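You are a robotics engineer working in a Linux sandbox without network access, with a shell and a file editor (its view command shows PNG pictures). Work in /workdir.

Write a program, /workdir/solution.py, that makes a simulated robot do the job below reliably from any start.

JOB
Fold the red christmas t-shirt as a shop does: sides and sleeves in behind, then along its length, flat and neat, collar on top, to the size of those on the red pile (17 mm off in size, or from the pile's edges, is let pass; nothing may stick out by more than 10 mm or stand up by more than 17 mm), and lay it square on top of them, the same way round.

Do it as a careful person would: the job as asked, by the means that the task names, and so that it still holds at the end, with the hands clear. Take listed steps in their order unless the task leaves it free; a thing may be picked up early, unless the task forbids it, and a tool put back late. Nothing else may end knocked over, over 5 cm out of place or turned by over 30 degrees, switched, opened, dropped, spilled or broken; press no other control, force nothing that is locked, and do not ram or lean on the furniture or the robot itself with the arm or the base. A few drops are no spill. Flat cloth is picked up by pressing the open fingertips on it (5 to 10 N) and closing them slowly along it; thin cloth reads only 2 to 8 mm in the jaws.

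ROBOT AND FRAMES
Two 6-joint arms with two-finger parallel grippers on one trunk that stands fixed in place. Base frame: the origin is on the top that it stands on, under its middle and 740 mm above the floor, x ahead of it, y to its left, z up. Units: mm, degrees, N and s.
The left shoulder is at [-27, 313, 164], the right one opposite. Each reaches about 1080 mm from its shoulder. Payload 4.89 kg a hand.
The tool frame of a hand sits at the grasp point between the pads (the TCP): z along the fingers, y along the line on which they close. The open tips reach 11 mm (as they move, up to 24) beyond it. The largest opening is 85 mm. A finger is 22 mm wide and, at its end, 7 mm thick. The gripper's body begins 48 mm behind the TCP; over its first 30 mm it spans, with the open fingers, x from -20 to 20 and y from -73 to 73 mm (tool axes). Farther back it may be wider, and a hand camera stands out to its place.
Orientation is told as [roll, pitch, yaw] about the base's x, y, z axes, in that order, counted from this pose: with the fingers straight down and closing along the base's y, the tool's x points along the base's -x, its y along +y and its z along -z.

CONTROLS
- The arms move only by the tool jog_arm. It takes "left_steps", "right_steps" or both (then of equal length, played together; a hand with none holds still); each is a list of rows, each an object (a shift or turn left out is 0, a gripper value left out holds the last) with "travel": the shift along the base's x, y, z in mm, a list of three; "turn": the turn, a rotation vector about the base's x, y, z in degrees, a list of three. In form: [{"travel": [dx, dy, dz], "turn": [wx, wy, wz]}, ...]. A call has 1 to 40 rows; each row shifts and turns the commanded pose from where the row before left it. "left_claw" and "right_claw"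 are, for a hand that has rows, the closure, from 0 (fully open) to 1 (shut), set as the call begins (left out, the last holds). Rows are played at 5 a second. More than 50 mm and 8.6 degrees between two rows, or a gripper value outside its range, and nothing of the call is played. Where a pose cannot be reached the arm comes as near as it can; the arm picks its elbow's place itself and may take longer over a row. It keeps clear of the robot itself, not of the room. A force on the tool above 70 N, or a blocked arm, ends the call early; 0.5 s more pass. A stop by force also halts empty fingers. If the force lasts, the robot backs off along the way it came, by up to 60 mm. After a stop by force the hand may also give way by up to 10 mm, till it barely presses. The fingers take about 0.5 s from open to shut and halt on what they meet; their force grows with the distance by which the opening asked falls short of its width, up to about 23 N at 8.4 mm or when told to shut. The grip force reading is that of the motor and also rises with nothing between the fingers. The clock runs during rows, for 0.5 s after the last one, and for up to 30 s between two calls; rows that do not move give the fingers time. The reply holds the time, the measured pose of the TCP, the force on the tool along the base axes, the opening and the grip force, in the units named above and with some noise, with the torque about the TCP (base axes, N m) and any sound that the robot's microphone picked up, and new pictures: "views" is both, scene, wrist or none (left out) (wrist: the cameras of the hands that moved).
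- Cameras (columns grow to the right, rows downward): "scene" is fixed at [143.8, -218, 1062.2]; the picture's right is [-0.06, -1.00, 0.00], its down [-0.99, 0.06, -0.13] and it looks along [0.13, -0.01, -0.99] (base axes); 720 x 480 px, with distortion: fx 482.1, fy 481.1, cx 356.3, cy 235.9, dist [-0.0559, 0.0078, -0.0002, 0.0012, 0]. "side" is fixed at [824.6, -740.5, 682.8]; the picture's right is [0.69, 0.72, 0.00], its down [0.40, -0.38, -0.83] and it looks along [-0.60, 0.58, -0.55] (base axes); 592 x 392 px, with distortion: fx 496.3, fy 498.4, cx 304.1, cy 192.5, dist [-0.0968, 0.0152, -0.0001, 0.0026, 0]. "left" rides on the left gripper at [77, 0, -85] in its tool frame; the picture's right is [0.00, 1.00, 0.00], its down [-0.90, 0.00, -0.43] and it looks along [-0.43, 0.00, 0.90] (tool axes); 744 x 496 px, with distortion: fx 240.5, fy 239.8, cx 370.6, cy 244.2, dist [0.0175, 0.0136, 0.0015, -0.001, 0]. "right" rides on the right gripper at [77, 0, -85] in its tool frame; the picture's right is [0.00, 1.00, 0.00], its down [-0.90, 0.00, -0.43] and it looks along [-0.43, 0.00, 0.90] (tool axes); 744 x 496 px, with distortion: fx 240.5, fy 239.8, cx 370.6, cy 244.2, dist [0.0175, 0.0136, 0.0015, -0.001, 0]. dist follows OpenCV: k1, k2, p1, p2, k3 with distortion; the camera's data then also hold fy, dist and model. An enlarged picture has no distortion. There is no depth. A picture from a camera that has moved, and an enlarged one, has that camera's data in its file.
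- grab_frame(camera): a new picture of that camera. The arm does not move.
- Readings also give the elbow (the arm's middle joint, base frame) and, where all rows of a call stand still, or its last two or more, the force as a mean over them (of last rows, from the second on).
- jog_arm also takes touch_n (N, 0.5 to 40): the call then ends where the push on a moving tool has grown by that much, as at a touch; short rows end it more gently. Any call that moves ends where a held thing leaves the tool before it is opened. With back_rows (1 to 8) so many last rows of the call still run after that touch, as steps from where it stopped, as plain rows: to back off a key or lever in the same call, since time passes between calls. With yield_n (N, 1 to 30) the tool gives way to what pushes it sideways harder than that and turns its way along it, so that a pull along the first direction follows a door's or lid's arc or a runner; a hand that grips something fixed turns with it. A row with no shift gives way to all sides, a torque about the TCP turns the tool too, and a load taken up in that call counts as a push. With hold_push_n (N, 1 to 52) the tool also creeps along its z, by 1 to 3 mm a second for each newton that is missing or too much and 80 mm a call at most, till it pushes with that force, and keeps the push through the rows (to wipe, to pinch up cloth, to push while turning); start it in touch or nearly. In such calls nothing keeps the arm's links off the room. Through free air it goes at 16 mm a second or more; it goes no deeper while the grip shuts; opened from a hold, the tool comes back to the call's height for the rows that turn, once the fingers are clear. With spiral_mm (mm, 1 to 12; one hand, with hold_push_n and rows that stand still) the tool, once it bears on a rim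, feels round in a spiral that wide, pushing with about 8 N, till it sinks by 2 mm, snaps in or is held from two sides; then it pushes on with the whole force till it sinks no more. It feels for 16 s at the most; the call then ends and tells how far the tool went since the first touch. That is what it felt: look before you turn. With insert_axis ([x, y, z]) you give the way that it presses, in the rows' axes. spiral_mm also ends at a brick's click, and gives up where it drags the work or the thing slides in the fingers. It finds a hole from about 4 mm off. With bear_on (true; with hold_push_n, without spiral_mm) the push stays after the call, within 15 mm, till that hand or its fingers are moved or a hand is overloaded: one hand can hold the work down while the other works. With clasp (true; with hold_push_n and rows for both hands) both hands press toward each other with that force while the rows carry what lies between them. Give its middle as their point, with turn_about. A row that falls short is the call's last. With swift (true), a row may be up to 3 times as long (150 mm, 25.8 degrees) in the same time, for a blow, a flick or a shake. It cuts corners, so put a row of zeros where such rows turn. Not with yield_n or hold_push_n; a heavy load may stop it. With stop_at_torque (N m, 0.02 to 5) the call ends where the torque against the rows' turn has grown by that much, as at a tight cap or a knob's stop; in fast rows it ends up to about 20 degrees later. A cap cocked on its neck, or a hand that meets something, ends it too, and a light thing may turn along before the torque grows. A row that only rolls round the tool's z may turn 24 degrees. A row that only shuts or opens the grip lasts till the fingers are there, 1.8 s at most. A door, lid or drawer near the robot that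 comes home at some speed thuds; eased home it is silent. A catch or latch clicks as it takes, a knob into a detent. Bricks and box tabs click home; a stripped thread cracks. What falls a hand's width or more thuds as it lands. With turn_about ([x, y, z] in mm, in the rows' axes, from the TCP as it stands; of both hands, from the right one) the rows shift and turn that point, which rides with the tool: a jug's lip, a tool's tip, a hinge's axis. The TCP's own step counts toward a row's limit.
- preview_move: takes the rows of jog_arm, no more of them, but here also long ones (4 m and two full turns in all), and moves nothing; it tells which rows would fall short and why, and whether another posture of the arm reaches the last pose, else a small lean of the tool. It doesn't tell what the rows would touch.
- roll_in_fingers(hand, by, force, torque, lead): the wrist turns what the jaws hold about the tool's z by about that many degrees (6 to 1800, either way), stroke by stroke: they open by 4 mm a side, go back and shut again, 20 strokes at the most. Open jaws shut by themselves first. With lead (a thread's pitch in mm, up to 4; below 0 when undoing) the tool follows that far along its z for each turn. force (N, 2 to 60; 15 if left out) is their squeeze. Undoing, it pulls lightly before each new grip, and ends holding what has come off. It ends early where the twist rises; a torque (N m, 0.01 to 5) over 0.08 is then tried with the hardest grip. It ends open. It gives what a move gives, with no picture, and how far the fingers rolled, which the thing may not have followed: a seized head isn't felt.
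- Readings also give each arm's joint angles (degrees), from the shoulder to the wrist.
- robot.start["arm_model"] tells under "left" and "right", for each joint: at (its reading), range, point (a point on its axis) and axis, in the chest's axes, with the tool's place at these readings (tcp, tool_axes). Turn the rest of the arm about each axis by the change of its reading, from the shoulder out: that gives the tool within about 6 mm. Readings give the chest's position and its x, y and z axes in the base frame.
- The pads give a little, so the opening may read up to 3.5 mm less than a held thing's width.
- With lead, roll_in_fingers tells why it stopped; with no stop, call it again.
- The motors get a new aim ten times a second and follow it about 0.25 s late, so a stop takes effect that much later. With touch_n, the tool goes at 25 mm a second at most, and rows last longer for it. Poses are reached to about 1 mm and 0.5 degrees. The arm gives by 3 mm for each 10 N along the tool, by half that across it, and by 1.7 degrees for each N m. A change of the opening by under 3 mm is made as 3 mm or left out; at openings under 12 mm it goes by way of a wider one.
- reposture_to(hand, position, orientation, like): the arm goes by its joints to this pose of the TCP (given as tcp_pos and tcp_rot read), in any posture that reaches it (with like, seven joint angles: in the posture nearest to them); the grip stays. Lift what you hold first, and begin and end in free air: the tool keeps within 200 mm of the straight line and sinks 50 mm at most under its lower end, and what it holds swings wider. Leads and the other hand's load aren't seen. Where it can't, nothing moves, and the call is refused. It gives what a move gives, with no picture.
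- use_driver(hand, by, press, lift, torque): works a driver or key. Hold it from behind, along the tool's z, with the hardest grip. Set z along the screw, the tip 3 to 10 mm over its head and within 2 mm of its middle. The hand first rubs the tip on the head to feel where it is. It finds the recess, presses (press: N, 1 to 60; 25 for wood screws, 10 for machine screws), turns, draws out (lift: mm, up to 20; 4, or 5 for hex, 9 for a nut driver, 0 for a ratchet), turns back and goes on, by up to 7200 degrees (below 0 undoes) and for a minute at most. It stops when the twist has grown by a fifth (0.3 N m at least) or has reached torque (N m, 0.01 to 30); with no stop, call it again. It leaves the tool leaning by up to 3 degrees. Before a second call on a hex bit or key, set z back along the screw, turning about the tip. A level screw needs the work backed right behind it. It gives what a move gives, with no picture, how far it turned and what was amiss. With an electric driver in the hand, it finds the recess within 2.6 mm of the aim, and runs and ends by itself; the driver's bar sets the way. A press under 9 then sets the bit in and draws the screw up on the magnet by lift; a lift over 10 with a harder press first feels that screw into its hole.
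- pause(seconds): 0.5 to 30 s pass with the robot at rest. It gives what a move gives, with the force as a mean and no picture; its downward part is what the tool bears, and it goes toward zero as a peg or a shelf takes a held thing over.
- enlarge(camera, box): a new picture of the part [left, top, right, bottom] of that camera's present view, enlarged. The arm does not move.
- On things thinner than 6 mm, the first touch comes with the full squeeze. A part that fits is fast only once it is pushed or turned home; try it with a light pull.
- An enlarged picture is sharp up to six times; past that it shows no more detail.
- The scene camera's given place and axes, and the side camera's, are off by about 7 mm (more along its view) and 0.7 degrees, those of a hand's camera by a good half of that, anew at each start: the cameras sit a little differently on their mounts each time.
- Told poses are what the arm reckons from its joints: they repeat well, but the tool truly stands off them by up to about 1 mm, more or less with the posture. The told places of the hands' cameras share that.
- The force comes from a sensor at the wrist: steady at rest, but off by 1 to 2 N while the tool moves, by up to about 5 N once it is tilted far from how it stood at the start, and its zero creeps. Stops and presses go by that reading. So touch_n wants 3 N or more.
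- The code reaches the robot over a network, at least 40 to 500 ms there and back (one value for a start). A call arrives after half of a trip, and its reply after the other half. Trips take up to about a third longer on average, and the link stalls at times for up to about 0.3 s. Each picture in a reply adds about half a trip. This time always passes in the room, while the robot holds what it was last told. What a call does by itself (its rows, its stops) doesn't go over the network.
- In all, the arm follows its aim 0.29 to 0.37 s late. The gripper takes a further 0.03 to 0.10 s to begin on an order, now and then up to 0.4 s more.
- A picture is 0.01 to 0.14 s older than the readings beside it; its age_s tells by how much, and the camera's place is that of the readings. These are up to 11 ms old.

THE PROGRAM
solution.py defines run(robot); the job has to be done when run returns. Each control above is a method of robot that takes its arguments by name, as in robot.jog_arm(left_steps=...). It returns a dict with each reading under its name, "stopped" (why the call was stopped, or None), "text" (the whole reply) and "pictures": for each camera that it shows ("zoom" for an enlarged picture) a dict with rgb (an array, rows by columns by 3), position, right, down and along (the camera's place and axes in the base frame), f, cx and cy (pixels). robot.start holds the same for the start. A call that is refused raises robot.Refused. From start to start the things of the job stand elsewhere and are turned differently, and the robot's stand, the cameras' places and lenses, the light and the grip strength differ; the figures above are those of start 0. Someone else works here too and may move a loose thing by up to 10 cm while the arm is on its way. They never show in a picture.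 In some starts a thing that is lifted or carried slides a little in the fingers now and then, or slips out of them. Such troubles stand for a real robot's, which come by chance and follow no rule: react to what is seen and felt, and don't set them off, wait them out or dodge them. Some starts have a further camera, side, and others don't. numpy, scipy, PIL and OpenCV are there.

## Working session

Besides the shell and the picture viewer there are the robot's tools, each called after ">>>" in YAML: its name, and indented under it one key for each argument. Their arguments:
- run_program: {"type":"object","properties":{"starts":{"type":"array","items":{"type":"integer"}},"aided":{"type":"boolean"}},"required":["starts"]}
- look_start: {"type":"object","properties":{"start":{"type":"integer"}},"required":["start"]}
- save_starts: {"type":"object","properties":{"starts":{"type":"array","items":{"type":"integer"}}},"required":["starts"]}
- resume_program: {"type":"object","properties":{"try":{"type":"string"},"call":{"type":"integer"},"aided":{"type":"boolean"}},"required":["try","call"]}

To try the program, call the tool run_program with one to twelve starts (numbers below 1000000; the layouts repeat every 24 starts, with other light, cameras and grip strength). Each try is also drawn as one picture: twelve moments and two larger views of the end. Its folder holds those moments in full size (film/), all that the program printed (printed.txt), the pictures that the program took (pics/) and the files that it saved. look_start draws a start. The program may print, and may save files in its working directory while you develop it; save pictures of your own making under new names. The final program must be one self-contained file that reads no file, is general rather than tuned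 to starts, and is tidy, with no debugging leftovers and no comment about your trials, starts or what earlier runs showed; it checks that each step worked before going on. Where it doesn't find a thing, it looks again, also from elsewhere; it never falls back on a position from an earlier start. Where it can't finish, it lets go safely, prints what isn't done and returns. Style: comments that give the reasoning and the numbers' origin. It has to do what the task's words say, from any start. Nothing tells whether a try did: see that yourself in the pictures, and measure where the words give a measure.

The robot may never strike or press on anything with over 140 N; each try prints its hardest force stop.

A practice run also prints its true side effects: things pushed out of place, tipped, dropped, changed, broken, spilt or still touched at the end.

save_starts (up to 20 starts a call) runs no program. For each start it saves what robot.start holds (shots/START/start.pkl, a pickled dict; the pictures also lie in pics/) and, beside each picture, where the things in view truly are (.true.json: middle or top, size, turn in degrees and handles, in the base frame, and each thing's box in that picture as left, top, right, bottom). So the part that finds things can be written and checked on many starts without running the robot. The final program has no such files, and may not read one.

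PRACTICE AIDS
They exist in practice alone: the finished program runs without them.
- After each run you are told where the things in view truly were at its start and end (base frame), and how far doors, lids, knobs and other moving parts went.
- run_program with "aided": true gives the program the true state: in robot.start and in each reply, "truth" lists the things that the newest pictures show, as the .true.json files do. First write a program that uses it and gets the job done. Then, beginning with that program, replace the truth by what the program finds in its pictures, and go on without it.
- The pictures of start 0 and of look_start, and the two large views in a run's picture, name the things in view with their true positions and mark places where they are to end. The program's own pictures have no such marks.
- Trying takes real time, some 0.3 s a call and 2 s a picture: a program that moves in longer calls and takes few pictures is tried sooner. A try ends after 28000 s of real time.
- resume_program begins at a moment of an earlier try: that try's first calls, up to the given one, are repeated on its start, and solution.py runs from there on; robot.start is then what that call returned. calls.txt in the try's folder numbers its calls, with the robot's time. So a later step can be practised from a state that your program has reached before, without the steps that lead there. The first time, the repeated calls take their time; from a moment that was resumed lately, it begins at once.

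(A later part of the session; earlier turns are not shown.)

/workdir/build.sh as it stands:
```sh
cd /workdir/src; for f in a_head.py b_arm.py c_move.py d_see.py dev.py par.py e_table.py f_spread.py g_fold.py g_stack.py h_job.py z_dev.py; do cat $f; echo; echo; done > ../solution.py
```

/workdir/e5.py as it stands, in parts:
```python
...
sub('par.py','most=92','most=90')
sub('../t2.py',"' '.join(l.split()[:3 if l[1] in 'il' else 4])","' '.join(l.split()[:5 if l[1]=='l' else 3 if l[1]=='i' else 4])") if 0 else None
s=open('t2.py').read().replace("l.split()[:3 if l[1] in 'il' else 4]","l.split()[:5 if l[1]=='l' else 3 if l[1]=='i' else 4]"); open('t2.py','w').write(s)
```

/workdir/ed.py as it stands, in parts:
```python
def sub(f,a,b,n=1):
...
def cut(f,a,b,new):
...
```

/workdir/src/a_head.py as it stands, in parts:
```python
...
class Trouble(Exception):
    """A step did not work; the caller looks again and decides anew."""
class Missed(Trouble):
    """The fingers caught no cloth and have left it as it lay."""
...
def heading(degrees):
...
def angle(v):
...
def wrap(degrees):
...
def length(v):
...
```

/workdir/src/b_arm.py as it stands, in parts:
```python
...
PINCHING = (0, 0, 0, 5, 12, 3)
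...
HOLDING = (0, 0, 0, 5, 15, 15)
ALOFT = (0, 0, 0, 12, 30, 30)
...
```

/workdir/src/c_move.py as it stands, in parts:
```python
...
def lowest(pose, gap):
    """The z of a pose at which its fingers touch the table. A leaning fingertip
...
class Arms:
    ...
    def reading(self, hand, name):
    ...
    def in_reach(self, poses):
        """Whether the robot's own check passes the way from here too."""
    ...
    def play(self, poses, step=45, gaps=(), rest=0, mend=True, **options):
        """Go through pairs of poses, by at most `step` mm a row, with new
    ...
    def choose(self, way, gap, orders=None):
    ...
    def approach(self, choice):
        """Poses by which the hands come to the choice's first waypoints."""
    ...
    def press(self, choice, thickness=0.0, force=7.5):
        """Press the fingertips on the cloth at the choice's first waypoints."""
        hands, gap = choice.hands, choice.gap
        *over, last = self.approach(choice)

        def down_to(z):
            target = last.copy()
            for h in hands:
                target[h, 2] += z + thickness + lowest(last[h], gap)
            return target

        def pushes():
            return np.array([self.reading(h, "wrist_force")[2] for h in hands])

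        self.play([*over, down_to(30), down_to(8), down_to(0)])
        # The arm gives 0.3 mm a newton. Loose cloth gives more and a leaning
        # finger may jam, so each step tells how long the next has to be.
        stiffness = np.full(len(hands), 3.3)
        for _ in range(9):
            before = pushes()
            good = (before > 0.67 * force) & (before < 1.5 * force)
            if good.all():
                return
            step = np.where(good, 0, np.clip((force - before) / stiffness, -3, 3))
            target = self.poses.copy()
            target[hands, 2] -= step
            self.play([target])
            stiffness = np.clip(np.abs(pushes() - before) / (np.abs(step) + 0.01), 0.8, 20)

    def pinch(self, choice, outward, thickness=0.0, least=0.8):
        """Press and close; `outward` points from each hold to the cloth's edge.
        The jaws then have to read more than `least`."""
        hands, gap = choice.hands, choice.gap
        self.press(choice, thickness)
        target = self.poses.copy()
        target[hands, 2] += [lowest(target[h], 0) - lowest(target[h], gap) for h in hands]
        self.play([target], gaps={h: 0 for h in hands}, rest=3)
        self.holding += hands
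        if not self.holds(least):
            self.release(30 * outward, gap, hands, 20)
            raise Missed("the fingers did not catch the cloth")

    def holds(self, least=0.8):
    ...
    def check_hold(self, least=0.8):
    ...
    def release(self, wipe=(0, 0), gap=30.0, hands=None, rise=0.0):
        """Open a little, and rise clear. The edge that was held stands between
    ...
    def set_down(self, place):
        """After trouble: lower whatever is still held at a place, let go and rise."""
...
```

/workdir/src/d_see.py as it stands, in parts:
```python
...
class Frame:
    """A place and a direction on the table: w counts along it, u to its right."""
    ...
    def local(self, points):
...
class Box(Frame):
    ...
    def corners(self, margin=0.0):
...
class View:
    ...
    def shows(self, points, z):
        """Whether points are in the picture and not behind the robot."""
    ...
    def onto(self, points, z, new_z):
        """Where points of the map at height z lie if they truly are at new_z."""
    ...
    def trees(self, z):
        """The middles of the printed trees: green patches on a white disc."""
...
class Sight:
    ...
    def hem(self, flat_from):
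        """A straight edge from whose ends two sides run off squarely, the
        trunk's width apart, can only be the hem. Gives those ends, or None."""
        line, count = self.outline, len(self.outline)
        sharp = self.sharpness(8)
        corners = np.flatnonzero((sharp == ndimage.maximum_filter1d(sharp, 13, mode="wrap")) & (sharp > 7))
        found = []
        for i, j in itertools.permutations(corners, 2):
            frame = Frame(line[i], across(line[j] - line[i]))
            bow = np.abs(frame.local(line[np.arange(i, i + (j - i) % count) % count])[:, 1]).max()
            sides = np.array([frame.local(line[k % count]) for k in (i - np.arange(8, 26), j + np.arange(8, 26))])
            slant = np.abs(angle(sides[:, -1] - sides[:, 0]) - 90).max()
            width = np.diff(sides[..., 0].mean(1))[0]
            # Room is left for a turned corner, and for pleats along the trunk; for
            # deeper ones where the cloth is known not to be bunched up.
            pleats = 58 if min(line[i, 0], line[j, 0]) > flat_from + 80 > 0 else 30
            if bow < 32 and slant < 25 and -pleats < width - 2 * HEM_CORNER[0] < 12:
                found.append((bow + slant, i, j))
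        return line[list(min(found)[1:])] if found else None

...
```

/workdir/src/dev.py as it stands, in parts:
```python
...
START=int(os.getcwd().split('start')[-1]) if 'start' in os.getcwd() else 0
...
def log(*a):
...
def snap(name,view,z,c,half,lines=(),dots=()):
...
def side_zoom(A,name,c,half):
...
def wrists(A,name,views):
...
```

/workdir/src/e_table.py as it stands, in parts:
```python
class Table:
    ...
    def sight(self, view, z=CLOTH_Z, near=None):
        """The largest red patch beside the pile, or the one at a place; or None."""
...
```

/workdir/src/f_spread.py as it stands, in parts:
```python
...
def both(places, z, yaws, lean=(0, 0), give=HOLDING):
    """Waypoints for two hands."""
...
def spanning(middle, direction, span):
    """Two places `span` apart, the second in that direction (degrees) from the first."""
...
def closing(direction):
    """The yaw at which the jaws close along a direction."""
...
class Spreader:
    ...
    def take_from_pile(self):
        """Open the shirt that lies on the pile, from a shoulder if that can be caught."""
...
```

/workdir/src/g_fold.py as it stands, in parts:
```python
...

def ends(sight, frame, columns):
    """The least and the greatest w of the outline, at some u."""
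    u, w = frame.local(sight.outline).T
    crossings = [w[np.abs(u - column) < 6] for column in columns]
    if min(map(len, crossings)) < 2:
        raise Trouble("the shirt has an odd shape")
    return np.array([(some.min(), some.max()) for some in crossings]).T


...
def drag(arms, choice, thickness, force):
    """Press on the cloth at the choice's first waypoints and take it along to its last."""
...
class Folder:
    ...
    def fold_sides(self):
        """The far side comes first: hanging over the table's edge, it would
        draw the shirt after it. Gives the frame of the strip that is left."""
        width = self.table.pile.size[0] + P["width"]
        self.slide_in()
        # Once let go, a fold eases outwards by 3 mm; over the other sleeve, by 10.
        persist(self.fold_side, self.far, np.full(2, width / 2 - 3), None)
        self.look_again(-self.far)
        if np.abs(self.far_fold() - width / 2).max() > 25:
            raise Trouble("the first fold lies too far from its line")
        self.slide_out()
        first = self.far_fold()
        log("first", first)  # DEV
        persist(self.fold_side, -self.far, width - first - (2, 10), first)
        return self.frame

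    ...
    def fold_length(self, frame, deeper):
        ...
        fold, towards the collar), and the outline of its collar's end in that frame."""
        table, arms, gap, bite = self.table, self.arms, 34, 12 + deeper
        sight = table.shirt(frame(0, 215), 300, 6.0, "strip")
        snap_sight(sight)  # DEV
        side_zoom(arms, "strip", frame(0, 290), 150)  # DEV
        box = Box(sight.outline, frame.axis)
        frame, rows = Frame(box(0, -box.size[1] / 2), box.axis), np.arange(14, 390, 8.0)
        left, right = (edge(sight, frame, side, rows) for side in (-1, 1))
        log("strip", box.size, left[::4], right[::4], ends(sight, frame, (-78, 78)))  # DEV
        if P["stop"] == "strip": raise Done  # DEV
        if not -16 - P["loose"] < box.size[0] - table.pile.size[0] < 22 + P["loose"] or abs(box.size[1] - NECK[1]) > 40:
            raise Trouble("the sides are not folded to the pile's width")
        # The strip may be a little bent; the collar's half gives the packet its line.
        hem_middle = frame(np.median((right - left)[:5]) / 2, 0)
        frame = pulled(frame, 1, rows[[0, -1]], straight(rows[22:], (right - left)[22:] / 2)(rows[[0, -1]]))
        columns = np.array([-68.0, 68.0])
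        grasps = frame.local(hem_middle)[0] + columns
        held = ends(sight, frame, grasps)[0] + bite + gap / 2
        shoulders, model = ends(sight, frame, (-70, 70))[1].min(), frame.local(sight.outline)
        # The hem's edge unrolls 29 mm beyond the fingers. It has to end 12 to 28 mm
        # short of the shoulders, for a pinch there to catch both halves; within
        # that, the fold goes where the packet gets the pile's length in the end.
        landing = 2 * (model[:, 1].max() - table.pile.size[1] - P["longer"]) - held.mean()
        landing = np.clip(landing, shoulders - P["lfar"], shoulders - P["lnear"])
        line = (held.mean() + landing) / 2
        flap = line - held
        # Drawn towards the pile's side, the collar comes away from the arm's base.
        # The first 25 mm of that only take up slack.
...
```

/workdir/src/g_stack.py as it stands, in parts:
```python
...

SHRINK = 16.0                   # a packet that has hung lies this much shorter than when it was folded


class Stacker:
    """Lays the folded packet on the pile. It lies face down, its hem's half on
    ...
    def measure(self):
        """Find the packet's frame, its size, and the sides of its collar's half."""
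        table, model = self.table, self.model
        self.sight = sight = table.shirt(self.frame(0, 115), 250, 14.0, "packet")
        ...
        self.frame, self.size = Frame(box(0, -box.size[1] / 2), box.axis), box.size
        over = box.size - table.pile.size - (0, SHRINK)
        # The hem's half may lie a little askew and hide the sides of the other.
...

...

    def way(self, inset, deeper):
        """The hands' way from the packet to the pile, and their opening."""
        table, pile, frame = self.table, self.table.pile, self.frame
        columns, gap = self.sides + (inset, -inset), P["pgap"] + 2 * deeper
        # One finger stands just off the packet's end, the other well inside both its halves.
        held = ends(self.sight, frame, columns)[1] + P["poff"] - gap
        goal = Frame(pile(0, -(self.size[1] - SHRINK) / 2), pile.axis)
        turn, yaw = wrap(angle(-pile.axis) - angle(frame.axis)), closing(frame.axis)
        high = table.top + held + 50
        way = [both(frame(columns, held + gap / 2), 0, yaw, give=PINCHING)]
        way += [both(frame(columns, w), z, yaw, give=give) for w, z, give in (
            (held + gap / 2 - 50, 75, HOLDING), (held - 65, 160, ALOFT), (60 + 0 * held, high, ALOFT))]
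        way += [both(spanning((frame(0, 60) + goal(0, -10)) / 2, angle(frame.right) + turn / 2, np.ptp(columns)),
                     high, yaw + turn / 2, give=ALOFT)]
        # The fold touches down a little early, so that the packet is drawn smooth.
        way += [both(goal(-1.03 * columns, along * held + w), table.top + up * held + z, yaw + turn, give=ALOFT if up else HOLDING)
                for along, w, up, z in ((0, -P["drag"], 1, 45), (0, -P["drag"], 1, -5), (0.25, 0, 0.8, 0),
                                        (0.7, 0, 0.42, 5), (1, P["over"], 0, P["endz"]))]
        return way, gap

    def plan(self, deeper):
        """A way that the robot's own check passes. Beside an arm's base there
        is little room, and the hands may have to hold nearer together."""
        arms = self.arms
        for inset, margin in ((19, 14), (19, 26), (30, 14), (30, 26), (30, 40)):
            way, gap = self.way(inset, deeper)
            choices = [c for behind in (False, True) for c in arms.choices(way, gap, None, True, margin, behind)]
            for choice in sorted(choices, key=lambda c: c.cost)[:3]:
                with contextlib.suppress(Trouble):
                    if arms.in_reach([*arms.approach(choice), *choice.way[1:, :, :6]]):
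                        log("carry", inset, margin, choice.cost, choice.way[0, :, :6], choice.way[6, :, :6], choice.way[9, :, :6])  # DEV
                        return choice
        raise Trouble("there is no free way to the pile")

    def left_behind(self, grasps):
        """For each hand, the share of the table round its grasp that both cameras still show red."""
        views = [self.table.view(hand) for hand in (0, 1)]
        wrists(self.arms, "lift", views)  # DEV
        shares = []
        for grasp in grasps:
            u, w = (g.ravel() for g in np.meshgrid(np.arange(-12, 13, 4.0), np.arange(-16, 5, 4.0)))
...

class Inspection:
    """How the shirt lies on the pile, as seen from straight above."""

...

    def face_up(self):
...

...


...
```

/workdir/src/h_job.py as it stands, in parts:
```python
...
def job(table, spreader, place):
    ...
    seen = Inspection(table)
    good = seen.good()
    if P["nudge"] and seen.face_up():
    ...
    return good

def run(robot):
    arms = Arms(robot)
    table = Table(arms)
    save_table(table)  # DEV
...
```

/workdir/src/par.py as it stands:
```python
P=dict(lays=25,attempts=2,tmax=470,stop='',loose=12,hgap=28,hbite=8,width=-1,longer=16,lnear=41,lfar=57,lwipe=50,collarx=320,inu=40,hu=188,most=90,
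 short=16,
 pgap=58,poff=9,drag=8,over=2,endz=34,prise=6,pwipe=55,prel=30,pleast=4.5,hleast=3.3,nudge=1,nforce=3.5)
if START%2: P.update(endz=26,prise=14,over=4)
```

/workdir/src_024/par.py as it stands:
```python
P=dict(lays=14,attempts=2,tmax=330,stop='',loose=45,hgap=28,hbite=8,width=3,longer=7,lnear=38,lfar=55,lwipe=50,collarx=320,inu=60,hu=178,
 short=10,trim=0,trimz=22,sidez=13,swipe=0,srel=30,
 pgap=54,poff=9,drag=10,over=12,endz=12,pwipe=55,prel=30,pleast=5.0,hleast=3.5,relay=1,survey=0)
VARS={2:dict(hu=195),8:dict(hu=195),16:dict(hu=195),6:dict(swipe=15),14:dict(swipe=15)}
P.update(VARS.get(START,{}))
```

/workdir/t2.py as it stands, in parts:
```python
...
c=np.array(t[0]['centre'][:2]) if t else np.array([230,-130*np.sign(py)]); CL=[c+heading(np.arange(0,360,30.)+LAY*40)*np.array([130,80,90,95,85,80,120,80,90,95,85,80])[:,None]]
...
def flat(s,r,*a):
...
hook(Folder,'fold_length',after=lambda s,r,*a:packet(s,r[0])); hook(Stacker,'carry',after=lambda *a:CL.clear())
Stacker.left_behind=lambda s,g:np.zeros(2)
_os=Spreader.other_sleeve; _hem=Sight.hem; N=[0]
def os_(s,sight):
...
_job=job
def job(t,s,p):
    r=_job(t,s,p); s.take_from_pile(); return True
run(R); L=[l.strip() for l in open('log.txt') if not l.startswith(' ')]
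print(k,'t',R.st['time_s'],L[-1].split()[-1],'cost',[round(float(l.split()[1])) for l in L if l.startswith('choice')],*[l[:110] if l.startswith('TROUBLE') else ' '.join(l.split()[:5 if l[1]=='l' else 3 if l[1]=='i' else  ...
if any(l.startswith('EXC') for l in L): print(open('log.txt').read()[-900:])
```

```bash
cd /workdir; cp -r src src_027; cat > /tmp/e.py <<'EOF'
from ed import *
sub('g_fold.py','''def ends(sight, frame, columns):
    """The least and the greatest w of the outline, at some u."""
    u, w = frame.local(sight.outline).T
''','''def ends(outline, columns):
    """The least and the greatest w of an outline, at some u."""
    u, w = outline.T
''')
sub('g_fold.py','ends(sight, frame, (-78, 78)))','ends(frame.local(sight.outline), (-78, 78)))')
sub('g_fold.py','''        held = ends(sight, frame, grasps)[0] + bite + gap / 2
        shoulders, model = ends(sight, frame, (-70, 70))[1].min(), frame.local(sight.outline)
''','''        model = frame.local(sight.outline)
        held, shoulders = ends(model, grasps)[0] + bite + gap / 2, ends(model, (-70, 70))[1].min()
''')
cut('c_move.py','''        self.play([*over, down_to(30)''','''    def pinch(''','''        self.play([*over, down_to(30), down_to(8), down_to(0)])
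        # The arm gives 0.3 mm a newton. Loose cloth gives more and a leaning
        # finger may jam, so each step tells how long the next has to be.
        stiffness = np.full(len(hands), 3.3)
        for _ in range(12):
            before = pushes()
            good = (before > 0.67 * force) & (before < 1.5 * force)
            if good.all():
                return
            step = np.where(good, 0, np.clip((force - before) / stiffness, -3, np.where(before > 2.5, 1.6, 3)))
            target = self.poses.copy()
            target[hands, 2] -= step
            with contextlib.suppress(Trouble):      # a stop by force backs off by itself
                self.play([target])
            stiffness = np.clip(np.abs(pushes() - before) / (np.abs(step) + 0.01), 0.8, 20)

    def sweep(self, hands, gap, inward):
        """Shut the pressed jaws in short steps, while the hands follow so that
        one finger stands still and the other sweeps the cloth `inward` against it."""
        start = self.poses.copy()
        for opening in np.r_[np.arange(gap - 11, 14, -11), 0]:
            target = start.copy()
            target[hands, :3] += np.r_[inward * (gap - max(opening, 10)) / 2, (gap ** 2 - opening ** 2) / 900]
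            self.play([target], gaps={h: opening for h in hands}, rest=3 * (opening == 0))
        self.holding += hands

''')
s=open('src/g_stack.py').read()
a=s.index('    def way(self, inset'); b=s.index('class Inspection')
s=s[:a]+'''    def way(self, inset, deeper):
        """The hands' way from the packet to the pile, and their opening."""
        table, pile, frame = self.table, self.table.pile, self.frame
        columns = self.sides + (inset, -inset)
        fold, shoulder = ends(frame.local(self.sight.outline), columns)
        # The hem ends where the strip's length runs out; the fold's bend takes 22 mm of it.
        hem = fold + np.ptp(ends(self.model, columns), axis=0) - (shoulder - fold) - 22
        # One finger stands on the table just off the shoulder, the other well inside the hem.
        gap = np.clip((shoulder - hem).max() + P["poff"] + P["pbite"], 42, 64) + deeper
        held = shoulder + P["poff"] - gap
        log("   holds", fold, shoulder, hem, float(gap))  # DEV
        goal, deep = Frame(pile(0, -self.size[1] / 2), pile.axis), held.mean() + 8
        turn, yaw = wrap(angle(-pile.axis) - angle(frame.axis)), closing(frame.axis)
        top = table.top + 7
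        way = [both(frame(columns, held + gap / 2), 0, yaw, P["plean"] * frame.axis, PINCHING)]
        way += [both(frame(columns, w), z, yaw, give=give) for w, z, give in (
            (held - 30, 75, HOLDING), (held - 75, 150, ALOFT), (held - 120, top + deep + 35, ALOFT))]
        way += [both(spanning((frame(0, 60) + goal(0, -25)) / 2, angle(frame.right) + turn / 2, np.ptp(columns)),
                     top + deep + 35, yaw + turn / 2, give=ALOFT)]
        # The fold touches down a little early, and the hands keep the packet taut from
        # then on. A wrist that leans across the packet swings it aside.
        way += [both(goal(-1.03 * columns, held - deep + along * deep + w), top + up * deep + z, yaw + turn, give=give)
                for along, w, up, z, give in ((0, -18, 1, 30, ALOFT), (0, -8, 1, -3, TOUCHING), (0.25, -4, 0.88, 0, TOUCHING),
                                              (0.65, -4, 0.55, 0, ALOFT), (1, P["over"], 0, P["endz"], HOLDING))]
        return way, gap

    def plan(self, deeper):
        """A way that the robot's own check passes. Beside an arm's base there
        is little room, and the hands may have to hold nearer together."""
        arms = self.arms
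        for inset, margin in ((19, 14), (19, 26), (30, 14), (30, 26), (30, 40)):
            way, gap = self.way(inset, deeper)
            choices = [c for behind in (False, True) for c in arms.choices(way, gap, None, True, margin, behind)]
            for choice in sorted(choices, key=lambda c: c.cost)[:3]:
                with contextlib.suppress(Trouble):
                    if arms.in_reach([*arms.approach(choice), *choice.way[1:, :, :6]]):
                        log("carry", inset, margin, int(choice.cost), *[f.local(f.origin + choice.way[k, :, 4:6]).round().astype(int).tolist() for k, f in ((0, Frame((0, 0), -self.frame.axis)), (6, self.table.pile), (7, self.table.pile), (8, self.table.pile), (9, self.table.pile))])  # DEV
                        return choice
        raise Trouble("there is no free way to the pile")

    def pick_up(self, choice):
        """Take the packet by its corners at the collar, through both its halves, so that it hangs closed."""
        arms, axis, way = self.arms, self.frame.axis, choice.way[:, :, :6].copy()
        arms.press(choice, 0, P["pforce"])
        log("   torque", [np.round(arms.reading(h, "wrist_torque")[:2] @ self.frame.right, 2) for h in (0, 1)])  # DEV
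        arms.sweep(choice.hands, choice.gap, -axis)
        way[0], first = arms.poses, [arms.reading(h, "finger_gap").item() for h in (0, 1)]
        if arms.holds(P["pleast"]):
            arms.play(way[1:2], step=25, rest=2)
        log("behind", first, [arms.reading(h, "finger_gap").item() for h in (0, 1)], int(choice.gap))  # DEV
        wrists(self.arms, "lift", [self.table.view(hand) for hand in (0, 1)])  # DEV
        # Both halves together read over 5 mm; one alone reads less.
        if not arms.holds(P["pleast"]):
            arms.play([way[0] + (0, 0, 16, 0, 0, 0)], step=25)
            arms.release(60 * axis)
            raise Missed("the fingers caught only one half of the packet")

    def swing(self):
        """How far to the side of the pile's tree the packet's lies, as the holding hands' cameras show it."""
        table, sights = self.table, []
        place, z = table.pile(0, -55), table.top + 32
        views = [table.view(hand) for hand in (0, 1)]
        for view in views:
            sights += [(view, tree) for tree in view.trees(z) if length(tree - place) < 70
                       and view.shows(tree + 25 * heading(np.arange(0.0, 360, 45)), z).all()]
            snap("swing", view, z, table.pile.origin, 160, [table.pile.corners()])  # DEV
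        wrists(self.arms, "swing", views)  # DEV
        if not sights:
            return 0.0
        # The tree is found to 2 mm, and its height is known to 8 mm.
        best = optimize.least_squares(lambda x: np.concatenate(
            [(view.onto(tree, z, x[2]) - x[:2]) / 2 for view, tree in sights] + [(x[2:] - z) / 8]), np.r_[place, z]).x
        log("swing", table.pile.local(best[:2]) - table.pile.local(table.tree), float(best[2]), [table.pile.local(tree).round().tolist() for _, tree in sights])  # DEV
        return table.pile.local(best[:2])[0]

    def carry(self, deeper):
        """Lay the packet face up on the pile, fold first."""
        arms, pile, choice = self.arms, self.table.pile, self.plan(deeper)
        way = choice.way.copy()
        way[-1, :, 2] += [lowest(pose, 0) for pose in way[-1]]
        self.pick_up(choice)
        arms.play(way[2:6, :, :6], step=35, rest=2)
        arms.check_hold(P["hleast"])
        side_zoom(arms, "hang", (*pile(0, -100), 140), 170)  # DEV
        arms.play(way[6:, :, :6], step=25, rest=1)
        for _ in range(2):
            aside = self.swing()
            side_zoom(arms, "held", (*pile.origin, 50), 150)  # DEV
            if abs(aside) < P["aside"]:
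                break
            # The packet is lifted the way it came, and its fold put down where it was meant to lie.
            mended = way.copy()
            mended[5:, :, :2] -= np.outer((1.4, 1.4, 1.3, 0.7, 0), aside * pile.right)[:, None]
            try:
                poses = arms.plan(dict(enumerate(zip(*way[8:5:-1], *mended[5:]))))[0]
            except Trouble:
                break
            arms.play(poses[:4], step=30, rest=2)
            arms.play(poses[4:], step=25, rest=1)
            way = mended
        else:  # DEV
            self.swing()  # DEV
        # Even a newton on the packet would drag it along, so this stroke stays above it.
        arms.release(P["pwipe"] * pile.axis, P["prel"], rise=P["prise"])


def smooth(table, u, gap):
    """One hand holds the packet down, and the other strokes its collar flat."""
    arms, pile = table.arms, table.pile
    way = [both(pile(u, np.array([-45, w])), table.top, closing(pile.right), give=(0, 0, 0, 15, 20, 4 if gap else 15)) for w in (35, 135)]
    choice = arms.choose(way, gap)
    log("smooth", u, gap, int(choice.cost), choice.way[:, :, 3:6].round().astype(int).tolist())  # DEV
    drag(arms, choice, 18, np.array([7, P["sforce"]]))


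'''+s[b:]
s=s.replace('''SHRINK = 16.0                   # a packet that has hung lies this much shorter than when it was folded
''','''TOUCHING = (0, 0, 0, 8, 10, 40)
''').replace("table.pile.size - (0, SHRINK)","table.pile.size")
open('src/g_stack.py','w').write(s)
cut('h_job.py','    good = seen.good()','''

def run(''','''    for strokes in P["strokes"] if seen.face_up() else ():
        try:
            for u, gap in strokes:
                smooth(table, u, gap)
        except Trouble as why:
            log("TROUBLE", why)
            table.arms.set_down(table.pile.origin)
        seen = Inspection(table)
    return seen.good()
''')
open('src/par.py','w').write('''P=dict(lays=25,attempts=1,tmax=400,stop='',loose=12,hgap=28,hbite=8,width=-1,longer=4,lnear=35,lfar=57,lwipe=50,collarx=320,inu=40,hu=188,most=90,
 short=16,
 poff=7,pbite=22,plean=8,pforce=8.5,over=0,endz=22,prise=10,pwipe=55,prel=30,pleast=5.0,hleast=3.3,aside=7,sforce=3.0,strokes=[[(0,85)],[(-58,0),(58,0)]])
if START%2: P.update(strokes=[[(-52,40),(52,40)],[(0,85)]],over=8)
''')
sub('../t2.py',"Stacker.left_behind=lambda s,g:np.zeros(2)\n","Inspection.face_up=lambda s:True; Stacker.swing=lambda s,n=[0]:(n.append(0),12. if len(n)==2 else 0.)[1]\n")
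sub('../t2.py',"('TROUBLE','slide','side','carry'))])","('TROUBLE',))]); print('   ',*[l for l in L if l.startswith('carry')],*[' '.join(l.split()[1:4]) for l in L if l.startswith('smooth')],sep=' | ')")
sub('../t2.py',"r=_job(t,s,p); s.take_from_pile(); return True","r=_job(t,s,p); return True")
EOF
cp /tmp/e.py e_.py; python3 e_.py && sh build.sh && cat dry.sh && timeout 570 sh dry.sh 0 3 5 8 10 11 13 14 16 22 1 4 18 12 2>&1 | cut -c1-260
```

```text
Traceback (most recent call last):
  File "/workdir/e_.py", line 181, in <module>
    sub('../t2.py',"Stacker.left_behind=lambda s,g:np.zeros(2)\n","Inspection.face_up=lambda s:True; Stacker.swing=lambda s,n=[0]:(n.append(0),12. if len(n)==2 else 0.)[1]\n")
    ~~~^^^^^^^^^^^^^^^^^^^^^^^^^^^^^^^^^^^^^^^^^^^^^^^^^^^^^^^^^^^^^^^^^^^^^^^^^^^^^^^^^^^^^^^^^^^^^^^^^^^^^^^^^^^^^^^^^^^^^^^^^^^^^^^^^^^^^^^^^^^^^^^^^^^^^^^^^^^^^^^^^^^^^^^^
  File "/workdir/ed.py", line 3, in sub
    s=open(f).read(); assert s.count(a)>=1,(f,a); open(f,'w').write(s.replace(a,b) if n==0 else s.replace(a,b,n))
      ~~~~^^^
FileNotFoundError: [Errno 2] No such file or directory: '../t2.py'
```

```bash
cd /workdir; cat ed.py; python3 - <<'EOF'
s=open('t2.py').read()
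for a,b in (("Stacker.left_behind=lambda s,g:np.zeros(2)\n","Inspection.face_up=lambda s:True; Stacker.swing=lambda s,n=[0]:(n.append(0),12. if len(n)==2 else 0.)[1]\n"),
("('TROUBLE','slide','side','carry'))])","('TROUBLE',))]); print('   ',*[l for l in L if l.startswith('carry')],*[' '.join(l.split()[1:4]) for l in L if l.startswith('smooth')],sep=' | ')"),
("r=_job(t,s,p); s.take_from_pile(); return True","r=_job(t,s,p); return True")):
    assert a in s; s=s.replace(a,b)
open('t2.py','w').write(s)
EOF
grep -n torque fake.py; sh build.sh && cat dry.sh && timeout 560 sh dry.sh 0 3 5 8 10 11 13 14 16 22 1 4 18 12 2>&1 | sed 's/, /,/g' | cut -c1-260
```

```text
def sub(f,a,b,n=1):
    f='src/'+f if not f.endswith('t2.py') else f
    s=open(f).read(); assert s.count(a)>=1,(f,a); open(f,'w').write(s.replace(a,b) if n==0 else s.replace(a,b,n))
def cut(f,a,b,new):
    f='src/'+f; s=open(f).read(); i=s.index(a); j=s.index(b,i) if b else len(s); open(f,'w').write(s[:i]+new+s[j:])
for k in "$@"; do echo $k; done | OMP_NUM_THREADS=1 xargs -P2 -I{} python3 t2.py {} 2>&1 | grep -E "^([0-9]+ t|EXC|Trou|  File|[A-Za-z]+Error)" | cut -c1-400
3 t 325.4 26.8 cost [0,0,0,17,2,0,3,2,5,4]
0 t 335.7 29.1 cost [2,0,0,16,2,0,3,4,2,6]
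5 t 297.3 24.5 cost [0,0,0,8,2,6,8,8]
8 t 294.4 25.4 cost [4,0,0,8,2,7,1,6]
10 t 337.0 25.6 cost [1,0,0,12,0,0,2,15,1,11]
11 t 298.4 24.9 cost [0,0,0,8,1,3,17,9]
14 t 314.6 25.1 cost [0,0,0,6,2,7,4,6]
13 t 329.7 29.5 cost [0,0,0,21,1,0,5,0,2,10,7]
16 t 321.6 24.3 cost [0,0,0,6,2,8,3,9]
22 t 301.7 27.8 cost [1,0,0,8,2,4,2,5]
1 t 322.8 24.3 cost [2,0,0,19,3,0,3,2,5,2]
4 t 315.2 29.4 cost [2,0,0,21,4,1,2,13,3,12]
18 t 351.9 28.4 cost [33,0,0,11,0,0,2,10,1,5]
12 t 317.2 29.2 cost [0,0,0,13,0,0,3,18,9,26]
```

```bash
cd /workdir; for k in 0 3 5 8 10 11 13 14 16 22 1 4 18 12; do echo "$k $(grep -E '^carry' /tmp/f_start$k/log.txt | sed 's/, /,/g') $(grep -c TROUBLE /tmp/f_start$k/log.txt) $(grep -c '^smooth' /tmp/f_start$k/log.txt)"; done; grep -E "^smooth|holds" /tmp/f_start10/log.txt /tmp/f_start12/log.txt -h | sed 's/, /,/g'
```

```text
0 carry 19 14 148 [[7,-8],[-4,-8]] [[-28,-22],[-23,-28]] [[-50,25],[-18,-37]] [[-42,25],[-19,-36]] [[-30,14],[-19,-30]] 0 3
3 carry 19 14 82 [[1,-8],[-1,-8]] [[-30,-13],[-20,-37]] [[-45,13],[-17,-46]] [[-41,19],[-13,-37]] [[-24,16],[-8,-18]] 0 3
5 carry 19 14 55 [[-10,-6],[10,-6]] [[-13,20],[-26,52]] [[-8,16],[-15,43]] [[-6,9],[-10,30]] [[-4,3],[-6,19]] 0 3
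8 carry 19 14 25 [[-9,-8],[10,-8]] [[-2,3],[-7,-30]] [[-3,3],[-10,-35]] [[-6,4],[-25,-44]] [[-8,4],[-27,-42]] 0 3
10 carry 19 14 70 [[0,-6],[21,-8]] [[-5,16],[-26,-16]] [[-7,17],[-28,-19]] [[-9,21],[-40,-29]] [[-8,23],[-39,-28]] 0 3
11 carry 19 14 37 [[-10,-9],[9,-7]] [[-3,12],[-13,-39]] [[-3,10],[-18,-44]] [[-5,10],[-35,-50]] [[-9,9],[-36,-35]] 0 3
13 carry 19 14 35 [[-1,-7],[19,-7]] [[-3,0],[-18,53]] [[-2,0],[-11,45]] [[-2,1],[-9,30]] [[-1,1],[-7,19]] 0 3
14 carry 19 14 63 [[-11,-9],[9,-7]] [[-21,31],[-30,48]] [[-13,22],[-17,41]] [[-11,12],[-10,28]] [[-8,5],[-5,19]] 0 3
16 carry 19 14 148 [[-10,-8],[9,-7]] [[-4,8],[-12,-46]] [[-6,7],[-12,37]] [[-11,6],[-5,23]] [[-12,3],[0,17]] 0 3
22 carry 19 14 25 [[-10,-8],[10,-8]] [[-2,5],[-6,-27]] [[-3,6],[-8,-31]] [[-7,6],[-22,-40]] [[-10,7],[-32,-38]] 0 3
1 carry 19 14 13 [[1,-8],[0,-8]] [[-8,-21],[-4,0]] [[-11,-24],[-3,0]] [[-21,-29],[-2,2]] [[-22,-26],[0,1]] 0 3
4 carry 19 14 5 [[2,-8],[1,-8]] [[-1,-11],[-1,-1]] [[-1,-14],[-1,-1]] [[-3,-19],[-2,-2]] [[-6,-24],[-3,-3]] 0 3
18 carry 19 14 25 [[-7,-6],[12,-8]] [[1,8],[-8,-20]] [[0,7],[-11,-23]] [[-1,6],[-26,-28]] [[-3,6],[-31,-30]] 0 3
12 carry 19 14 9 [[1,-8],[0,-8]] [[-2,-9],[-2,-9]] [[-3,-10],[-2,-12]] [[-8,-14],[-5,-15]] [[-14,-19],[-8,-22]] 0 3
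   holds [0.29,0.03] [216.1,215.7] [191,189.8] 54.9
smooth 0 85 15 [[[-153,41,21],[27,26,16]],[[-153,32,16],[27,27,15]]]
smooth -58 0 1 [[[-153,1,0],[27,-10,4]],[[-153,1,0],[27,-10,4]]]
smooth 58 0 11 [[[-154,7,2],[207,-26,22]],[[-153,5,2],[207,-26,22]]]
   holds [0,0.32] [215.3,216.6] [190.6,191.6] 54.0
smooth 0 85 17 [[[-15,23,-6],[165,36,-10]],[[-20,42,-13],[165,36,-10]]]
smooth -58 0 8 [[[-15,10,-9],[165,19,-11]],[[-15,22,-20],[165,19,-11]]]
smooth 58 0 26 [[[-17,24,3],[165,26,-18]],[[-21,43,-5],[165,26,-18]]]
```

```bash
cd /workdir; python3 - <<'EOF'
from ed import *
sub('d_see.py','''            sides = np.array([frame.local(line[k % count]) for k in (i - np.arange(8, 26), j + np.arange(8, 26))])
            slant = np.abs(angle(sides[:, -1] - sides[:, 0]) - 90).max()
            width = np.diff(sides[..., 0].mean(1))[0]
''','''            runs = np.array([i - np.arange(8, 26), j + np.arange(8, 26)]) % count
            sides = [frame.local(line[run if self.seen[run].all() else run[:10]]) for run in runs]
            slant = max(abs(angle(side[-1] - side[0]) - 90) for side in sides)
            width = sides[1][:, 0].mean() - sides[0][:, 0].mean()
''')
sub('par.py','tmax=400','tmax=310')
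EOF
sh build.sh; sh dry.sh 2 9
```

```text
9 t 334.6 27.3 cost [1, 0, 0, 10, 0, 0, 3, 3, 60, 26]
2 t 314.2 28.0 cost [8, 0, 0, 17, 2, 0, 3, 6, 1, 7]
```

>>> run_program:
  starts: [48,49,50,51,53,56,57,58,61,62,67,68]
  aided: true

```text
start 48: the program ran to its end; ended at 571 s after 316 calls; force stops 0; side effects: none; picture: runs/028_start48/film.png
truly, at the start (base frame, mm): red christmas t-shirt middle [228.0, -137.0, 26.0], its own corners (two of the hem, then the upper outer ends) [[211.0, -130.0, 1.0], [241.0, -189.0, 1.0], [260.0, -227.0, 5.0], [167.0, -60.0, 1.0]], the middle of its top edge [221.0, -252.0, 1.0], 24% lying open
truly, at the end (base frame, mm): red christmas t-shirt middle [88.0, 182.0, 58.0], its own corners (two of the hem, then the upper outer ends) [[27.0, 125.0, 39.0], [-33.0, 178.0, 2.0], [10.0, 178.0, 66.0], [59.0, 219.0, 57.0]], the middle of its top edge [20.0, 141.0, 37.0], 21% lying open; folded red t-shirt middle [125.0, 218.0, 31.0], turned 116.0 degrees; folded red t-shirt middle [119.0, 213.0, 10.0], turned 113.0 degrees
Trying again: the fingers caught only one half of the packet

start 49: the program ran to its end; ended at 408 s after 255 calls; force stops 2, the hardest at 70 N; side effects: none; picture: runs/028_start49/film.png
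truly, at the start (base frame, mm): red christmas t-shirt middle [124.0, -143.0, 26.0], its own corners (two of the hem, then the upper outer ends) [[105.0, -142.0, 1.0], [155.0, -186.0, 1.0], [187.0, -214.0, 5.0], [39.0, -93.0, 1.0]], the middle of its top edge [160.0, -252.0, 1.0], 24% lying open; folded red t-shirt middle [194.0, 184.0, 31.0], turned 114.0 degrees; folded red t-shirt middle [186.0, 177.0, 10.0], turned 111.0 degrees
truly, at the end (base frame, mm): red christmas t-shirt middle [161.0, 139.0, 50.0], its own corners (two of the hem, then the upper outer ends) [[79.0, 104.0, 24.0], [49.0, 169.0, 35.0], [103.0, 214.0, 55.0], [148.0, 117.0, 59.0]], the middle of its top edge [85.0, 78.0, 25.0], 27% lying open; folded red t-shirt middle [192.0, 183.0, 31.0], turned 113.0 degrees; folded red t-shirt middle [184.0, 176.0, 10.0], turned 110.0 degrees

start 50: the program ran to its end; ended at 262 s after 147 calls; force stops 2, the hardest at 70 N; side effects: none; picture: runs/028_start50/film.png
truly, at the start (base frame, mm): red christmas t-shirt middle [160.0, -120.0, 26.0], its own corners (two of the hem, then the upper outer ends) [[141.0, -122.0, 1.0], [196.0, -160.0, 1.0], [231.0, -183.0, 5.0], [69.0, -82.0, 1.0]], the middle of its top edge [209.0, -225.0, 1.0], 24% lying open; folded red t-shirt middle [264.0, 175.0, 31.0], turned 86.0 degrees; folded red t-shirt middle [254.0, 176.0, 10.0], turned 83.0 degrees
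truly, at the end (base frame, mm): red christmas t-shirt middle [329.0, -175.0, 6.0], its own corners (two of the hem, then the upper outer ends) [[194.0, 46.0, 3.0], [368.0, 45.0, 16.0], [432.0, -296.0, 19.0], [210.0, -300.0, 15.0]], the middle of its top edge [343.0, -373.0, 6.0], 73% lying open; folded red t-shirt middle [264.0, 175.0, 31.0], turned 86.0 degrees; folded red t-shirt middle [254.0, 176.0, 10.0], turned 83.0 degrees
Trouble: a move ended early: stopped in row 5 (right hand): the held thing left the tool; the commanded pose is now the measured one

start 51: the program ran to its end; ended at 414 s after 257 calls; force stops 0; side effects: none; picture: runs/028_start51/film.png
truly, at the start (base frame, mm): red christmas t-shirt middle [191.0, -65.0, 26.0], its own corners (two of the hem, then the upper outer ends) [[175.0, -55.0, 1.0], [197.0, -118.0, 1.0], [212.0, -157.0, 5.0], [140.0, 20.0, 1.0]], the middle of its top edge [170.0, -178.0, 1.0], 24% lying open
truly, at the end (base frame, mm): red christmas t-shirt middle [75.0, 121.0, 43.0], its own corners (two of the hem, then the upper outer ends) [[24.0, 114.0, 12.0], [25.0, 180.0, 38.0], [12.0, 194.0, 23.0], [99.0, 58.0, 38.0]], the middle of its top edge [16.0, 99.0, 5.0], 25% lying open; folded red t-shirt middle [153.0, 201.0, 31.0], turned 117.0 degrees; folded red t-shirt middle [147.0, 197.0, 10.0], turned 115.0 degrees

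start 53: the program ran to its end; ended at 431 s after 243 calls; force stops 0; side effects: none; picture: runs/028_start53/film.png
truly, at the start (base frame, mm): red christmas t-shirt middle [250.0, 126.0, 26.0], its own corners (two of the hem, then the upper outer ends) [[265.0, 114.0, 1.0], [252.0, 180.0, 1.0], [244.0, 221.0, 5.0], [288.0, 35.0, 1.0]], the middle of its top edge [289.0, 235.0, 1.0], 24% lying open
truly, at the end (base frame, mm): red christmas t-shirt middle [310.0, -171.0, 48.0], its own corners (two of the hem, then the upper outer ends) [[321.0, -129.0, 2.0], [366.0, -207.0, 5.0], [352.0, -241.0, 44.0], [307.0, -124.0, 45.0]], the middle of its top edge [350.0, -141.0, 2.0], 20% lying open; folded red t-shirt middle [210.0, -223.0, 31.0], turned -64.0 degrees; folded red t-shirt middle [216.0, -218.0, 10.0], turned -66.0 degrees

start 56: the program ran to its end; ended at 325 s after 187 calls; force stops 0; side effects: none; picture: runs/028_start56/film.png
truly, at the start (base frame, mm): red christmas t-shirt middle [227.0, 110.0, 26.0], its own corners (two of the hem, then the upper outer ends) [[243.0, 100.0, 1.0], [221.0, 163.0, 1.0], [206.0, 202.0, 5.0], [278.0, 25.0, 1.0]], the middle of its top edge [248.0, 223.0, 1.0], 24% lying open
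truly, at the end (base frame, mm): red christmas t-shirt middle [391.0, 90.0, 7.0], its own corners (two of the hem, then the upper outer ends) [[596.0, 148.0, 7.0], [550.0, -16.0, 6.0], [232.0, 16.0, 11.0], [421.0, 302.0, 6.0]], the middle of its top edge [217.0, 151.0, 5.0], 75% lying open; folded red t-shirt middle [145.0, -207.0, 31.0], turned -95.0 degrees; folded red t-shirt middle [155.0, -209.0, 10.0], turned -98.0 degrees

start 57: the program ran to its end; ended at 453 s after 267 calls; force stops 0; side effects: none; picture: runs/028_start57/film.png
truly, at the start (base frame, mm): red christmas t-shirt middle [218.0, 116.0, 26.0], its own corners (two of the hem, then the upper outer ends) [[235.0, 108.0, 1.0], [206.0, 168.0, 1.0], [188.0, 206.0, 5.0], [277.0, 37.0, 1.0]], the middle of its top edge [228.0, 231.0, 1.0], 24% lying open
truly, at the end (base frame, mm): red christmas t-shirt middle [177.0, -225.0, 52.0], its own corners (two of the hem, then the upper outer ends) [[241.0, -193.0, 50.0], [259.0, -258.0, 42.0], [192.0, -215.0, 61.0], [232.0, -176.0, 50.0]], the middle of its top edge [263.0, -251.0, 12.0], 24% lying open; folded red t-shirt middle [134.0, -227.0, 31.0], turned -90.0 degrees; folded red t-shirt middle [144.0, -224.0, 10.0], turned -92.0 degrees

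start 58: the program ran to its end; ended at 530 s after 314 calls; force stops 0; side effects: none; picture: runs/028_start58/film.png
truly, at the start (base frame, mm): red christmas t-shirt middle [186.0, 91.0, 26.0], its own corners (two of the hem, then the upper outer ends) [[204.0, 85.0, 1.0], [167.0, 141.0, 1.0], [144.0, 176.0, 5.0], [255.0, 21.0, 1.0]], the middle of its top edge [180.0, 206.0, 1.0], 24% lying open
truly, at the end (base frame, mm): red christmas t-shirt middle [184.0, -154.0, 48.0], its own corners (two of the hem, then the upper outer ends) [[238.0, -114.0, 5.0], [254.0, -154.0, 30.0], [205.0, -142.0, 58.0], [207.0, -102.0, 48.0]], the middle of its top edge [255.0, -155.0, 2.0], 23% lying open; folded red t-shirt middle [119.0, -204.0, 31.0], turned -63.0 degrees; folded red t-shirt middle [125.0, -200.0, 10.0], turned -66.0 degrees

start 61: the program ran to its end; ended at 313 s after 198 calls; force stops 0; side effects: none; picture: runs/028_start61/film.png
truly, at the start (base frame, mm): red christmas t-shirt middle [123.0, 162.0, 26.0], its own corners (two of the hem, then the upper outer ends) [[139.0, 152.0, 1.0], [116.0, 215.0, 1.0], [101.0, 254.0, 5.0], [175.0, 78.0, 1.0]], the middle of its top edge [143.0, 275.0, 1.0], 24% lying open; folded red t-shirt middle [176.0, -175.0, 31.0], turned -72.0 degrees; folded red t-shirt middle [185.0, -165.0, 10.0], turned -74.0 degrees
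truly, at the end (base frame, mm): red christmas t-shirt middle [292.0, 208.0, 4.0], its own corners (two of the hem, then the upper outer ends) [[391.0, -20.0, 4.0], [111.0, 3.0, 7.0], [82.0, 345.0, 11.0], [539.0, 290.0, 7.0]], the middle of its top edge [320.0, 404.0, 2.0], 96% lying open; folded red t-shirt middle [176.0, -175.0, 31.0], turned -72.0 degrees; folded red t-shirt middle [185.0, -165.0, 10.0], turned -74.0 degrees
Trying again: the shirt's tail is not to be seen
Trying again: the shirt's tail is not to be seen

start 62: the program ran to its end; ended at 486 s after 266 calls; force stops 0; side effects: none; picture: runs/028_start62/film.png
truly, at the start (base frame, mm): red christmas t-shirt middle [238.0, 142.0, 26.0], its own corners (two of the hem, then the upper outer ends) [[257.0, 142.0, 1.0], [204.0, 183.0, 1.0], [170.0, 208.0, 5.0], [327.0, 99.0, 1.0]], the middle of its top edge [194.0, 248.0, 1.0], 24% lying open
truly, at the end (base frame, mm): red christmas t-shirt middle [263.0, -246.0, 62.0], its own corners (two of the hem, then the upper outer ends) [[327.0, -207.0, 55.0], [374.0, -305.0, 59.0], [317.0, -256.0, 46.0], [272.0, -196.0, 59.0]], the middle of its top edge [320.0, -213.0, 102.0], 25% lying open; folded red t-shirt middle [252.0, -272.0, 31.0], turned -74.0 degrees; folded red t-shirt middle [261.0, -261.0, 10.0], turned -76.0 degrees
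Trying again: the fingers caught only one half of the packet
Trying again: the fingers caught only one half of the packet
Trouble: a move ended early: stopped in row 6 (right hand): the held thing left the tool; the commanded pose is now the measured one

start 67: the program ran to its end; ended at 151 s after 94 calls; force stops 1, the hardest at 70 N; side effects: none; picture: runs/028_start67/film.png
truly, at the start (base frame, mm): red christmas t-shirt middle [165.0, -84.0, 26.0], its own corners (two of the hem, then the upper outer ends) [[148.0, -74.0, 1.0], [172.0, -137.0, 1.0], [187.0, -176.0, 5.0], [112.0, 0.0, 1.0]], the middle of its top edge [146.0, -197.0, 1.0], 24% lying open; folded red t-shirt middle [297.0, 217.0, 31.0], turned 88.0 degrees; folded red t-shirt middle [287.0, 216.0, 10.0], turned 85.0 degrees
truly, at the end (base frame, mm): red christmas t-shirt middle [249.0, -134.0, 5.0], its own corners (two of the hem, then the upper outer ends) [[104.0, 101.0, 2.0], [395.0, 48.0, 22.0], [472.0, -253.0, 11.0], [56.0, -201.0, 16.0]], the middle of its top edge [234.0, -330.0, 2.0], 91% lying open; folded red t-shirt middle [297.0, 217.0, 31.0], turned 88.0 degrees
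Trouble: a side of the shirt does not lie flat

start 68: the program ran to its end; ended at 531 s after 313 calls; force stops 0; side effects: none; picture: runs/028_start68/film.png
truly, at the start (base frame, mm): red christmas t-shirt middle [243.0, 8.0, 26.0], its own corners (two of the hem, then the upper outer ends) [[260.0, 0.0, 1.0], [228.0, 59.0, 1.0], [208.0, 96.0, 5.0], [306.0, -68.0, 1.0]], the middle of its top edge [247.0, 123.0, 1.0], 24% lying open; folded red t-shirt middle [264.0, -224.0, 31.0], turned -70.0 degrees; folded red t-shirt middle [272.0, -215.0, 10.0], turned -72.0 degrees
truly, at the end (base frame, mm): red christmas t-shirt middle [275.0, -215.0, 54.0], its own corners (two of the hem, then the upper outer ends) [[314.0, -153.0, 47.0], [332.0, -231.0, 45.0], [343.0, -256.0, 51.0], [263.0, -132.0, 61.0]], the middle of its top edge [412.0, -194.0, 19.0], 28% lying open; folded red t-shirt middle [264.0, -224.0, 31.0], turned -70.0 degrees; folded red t-shirt middle [272.0, -215.0, 10.0], turned -72.0 degrees
Trying again: the fingers did not catch the cloth
Trying again: the fingers caught only one half of the packet
```

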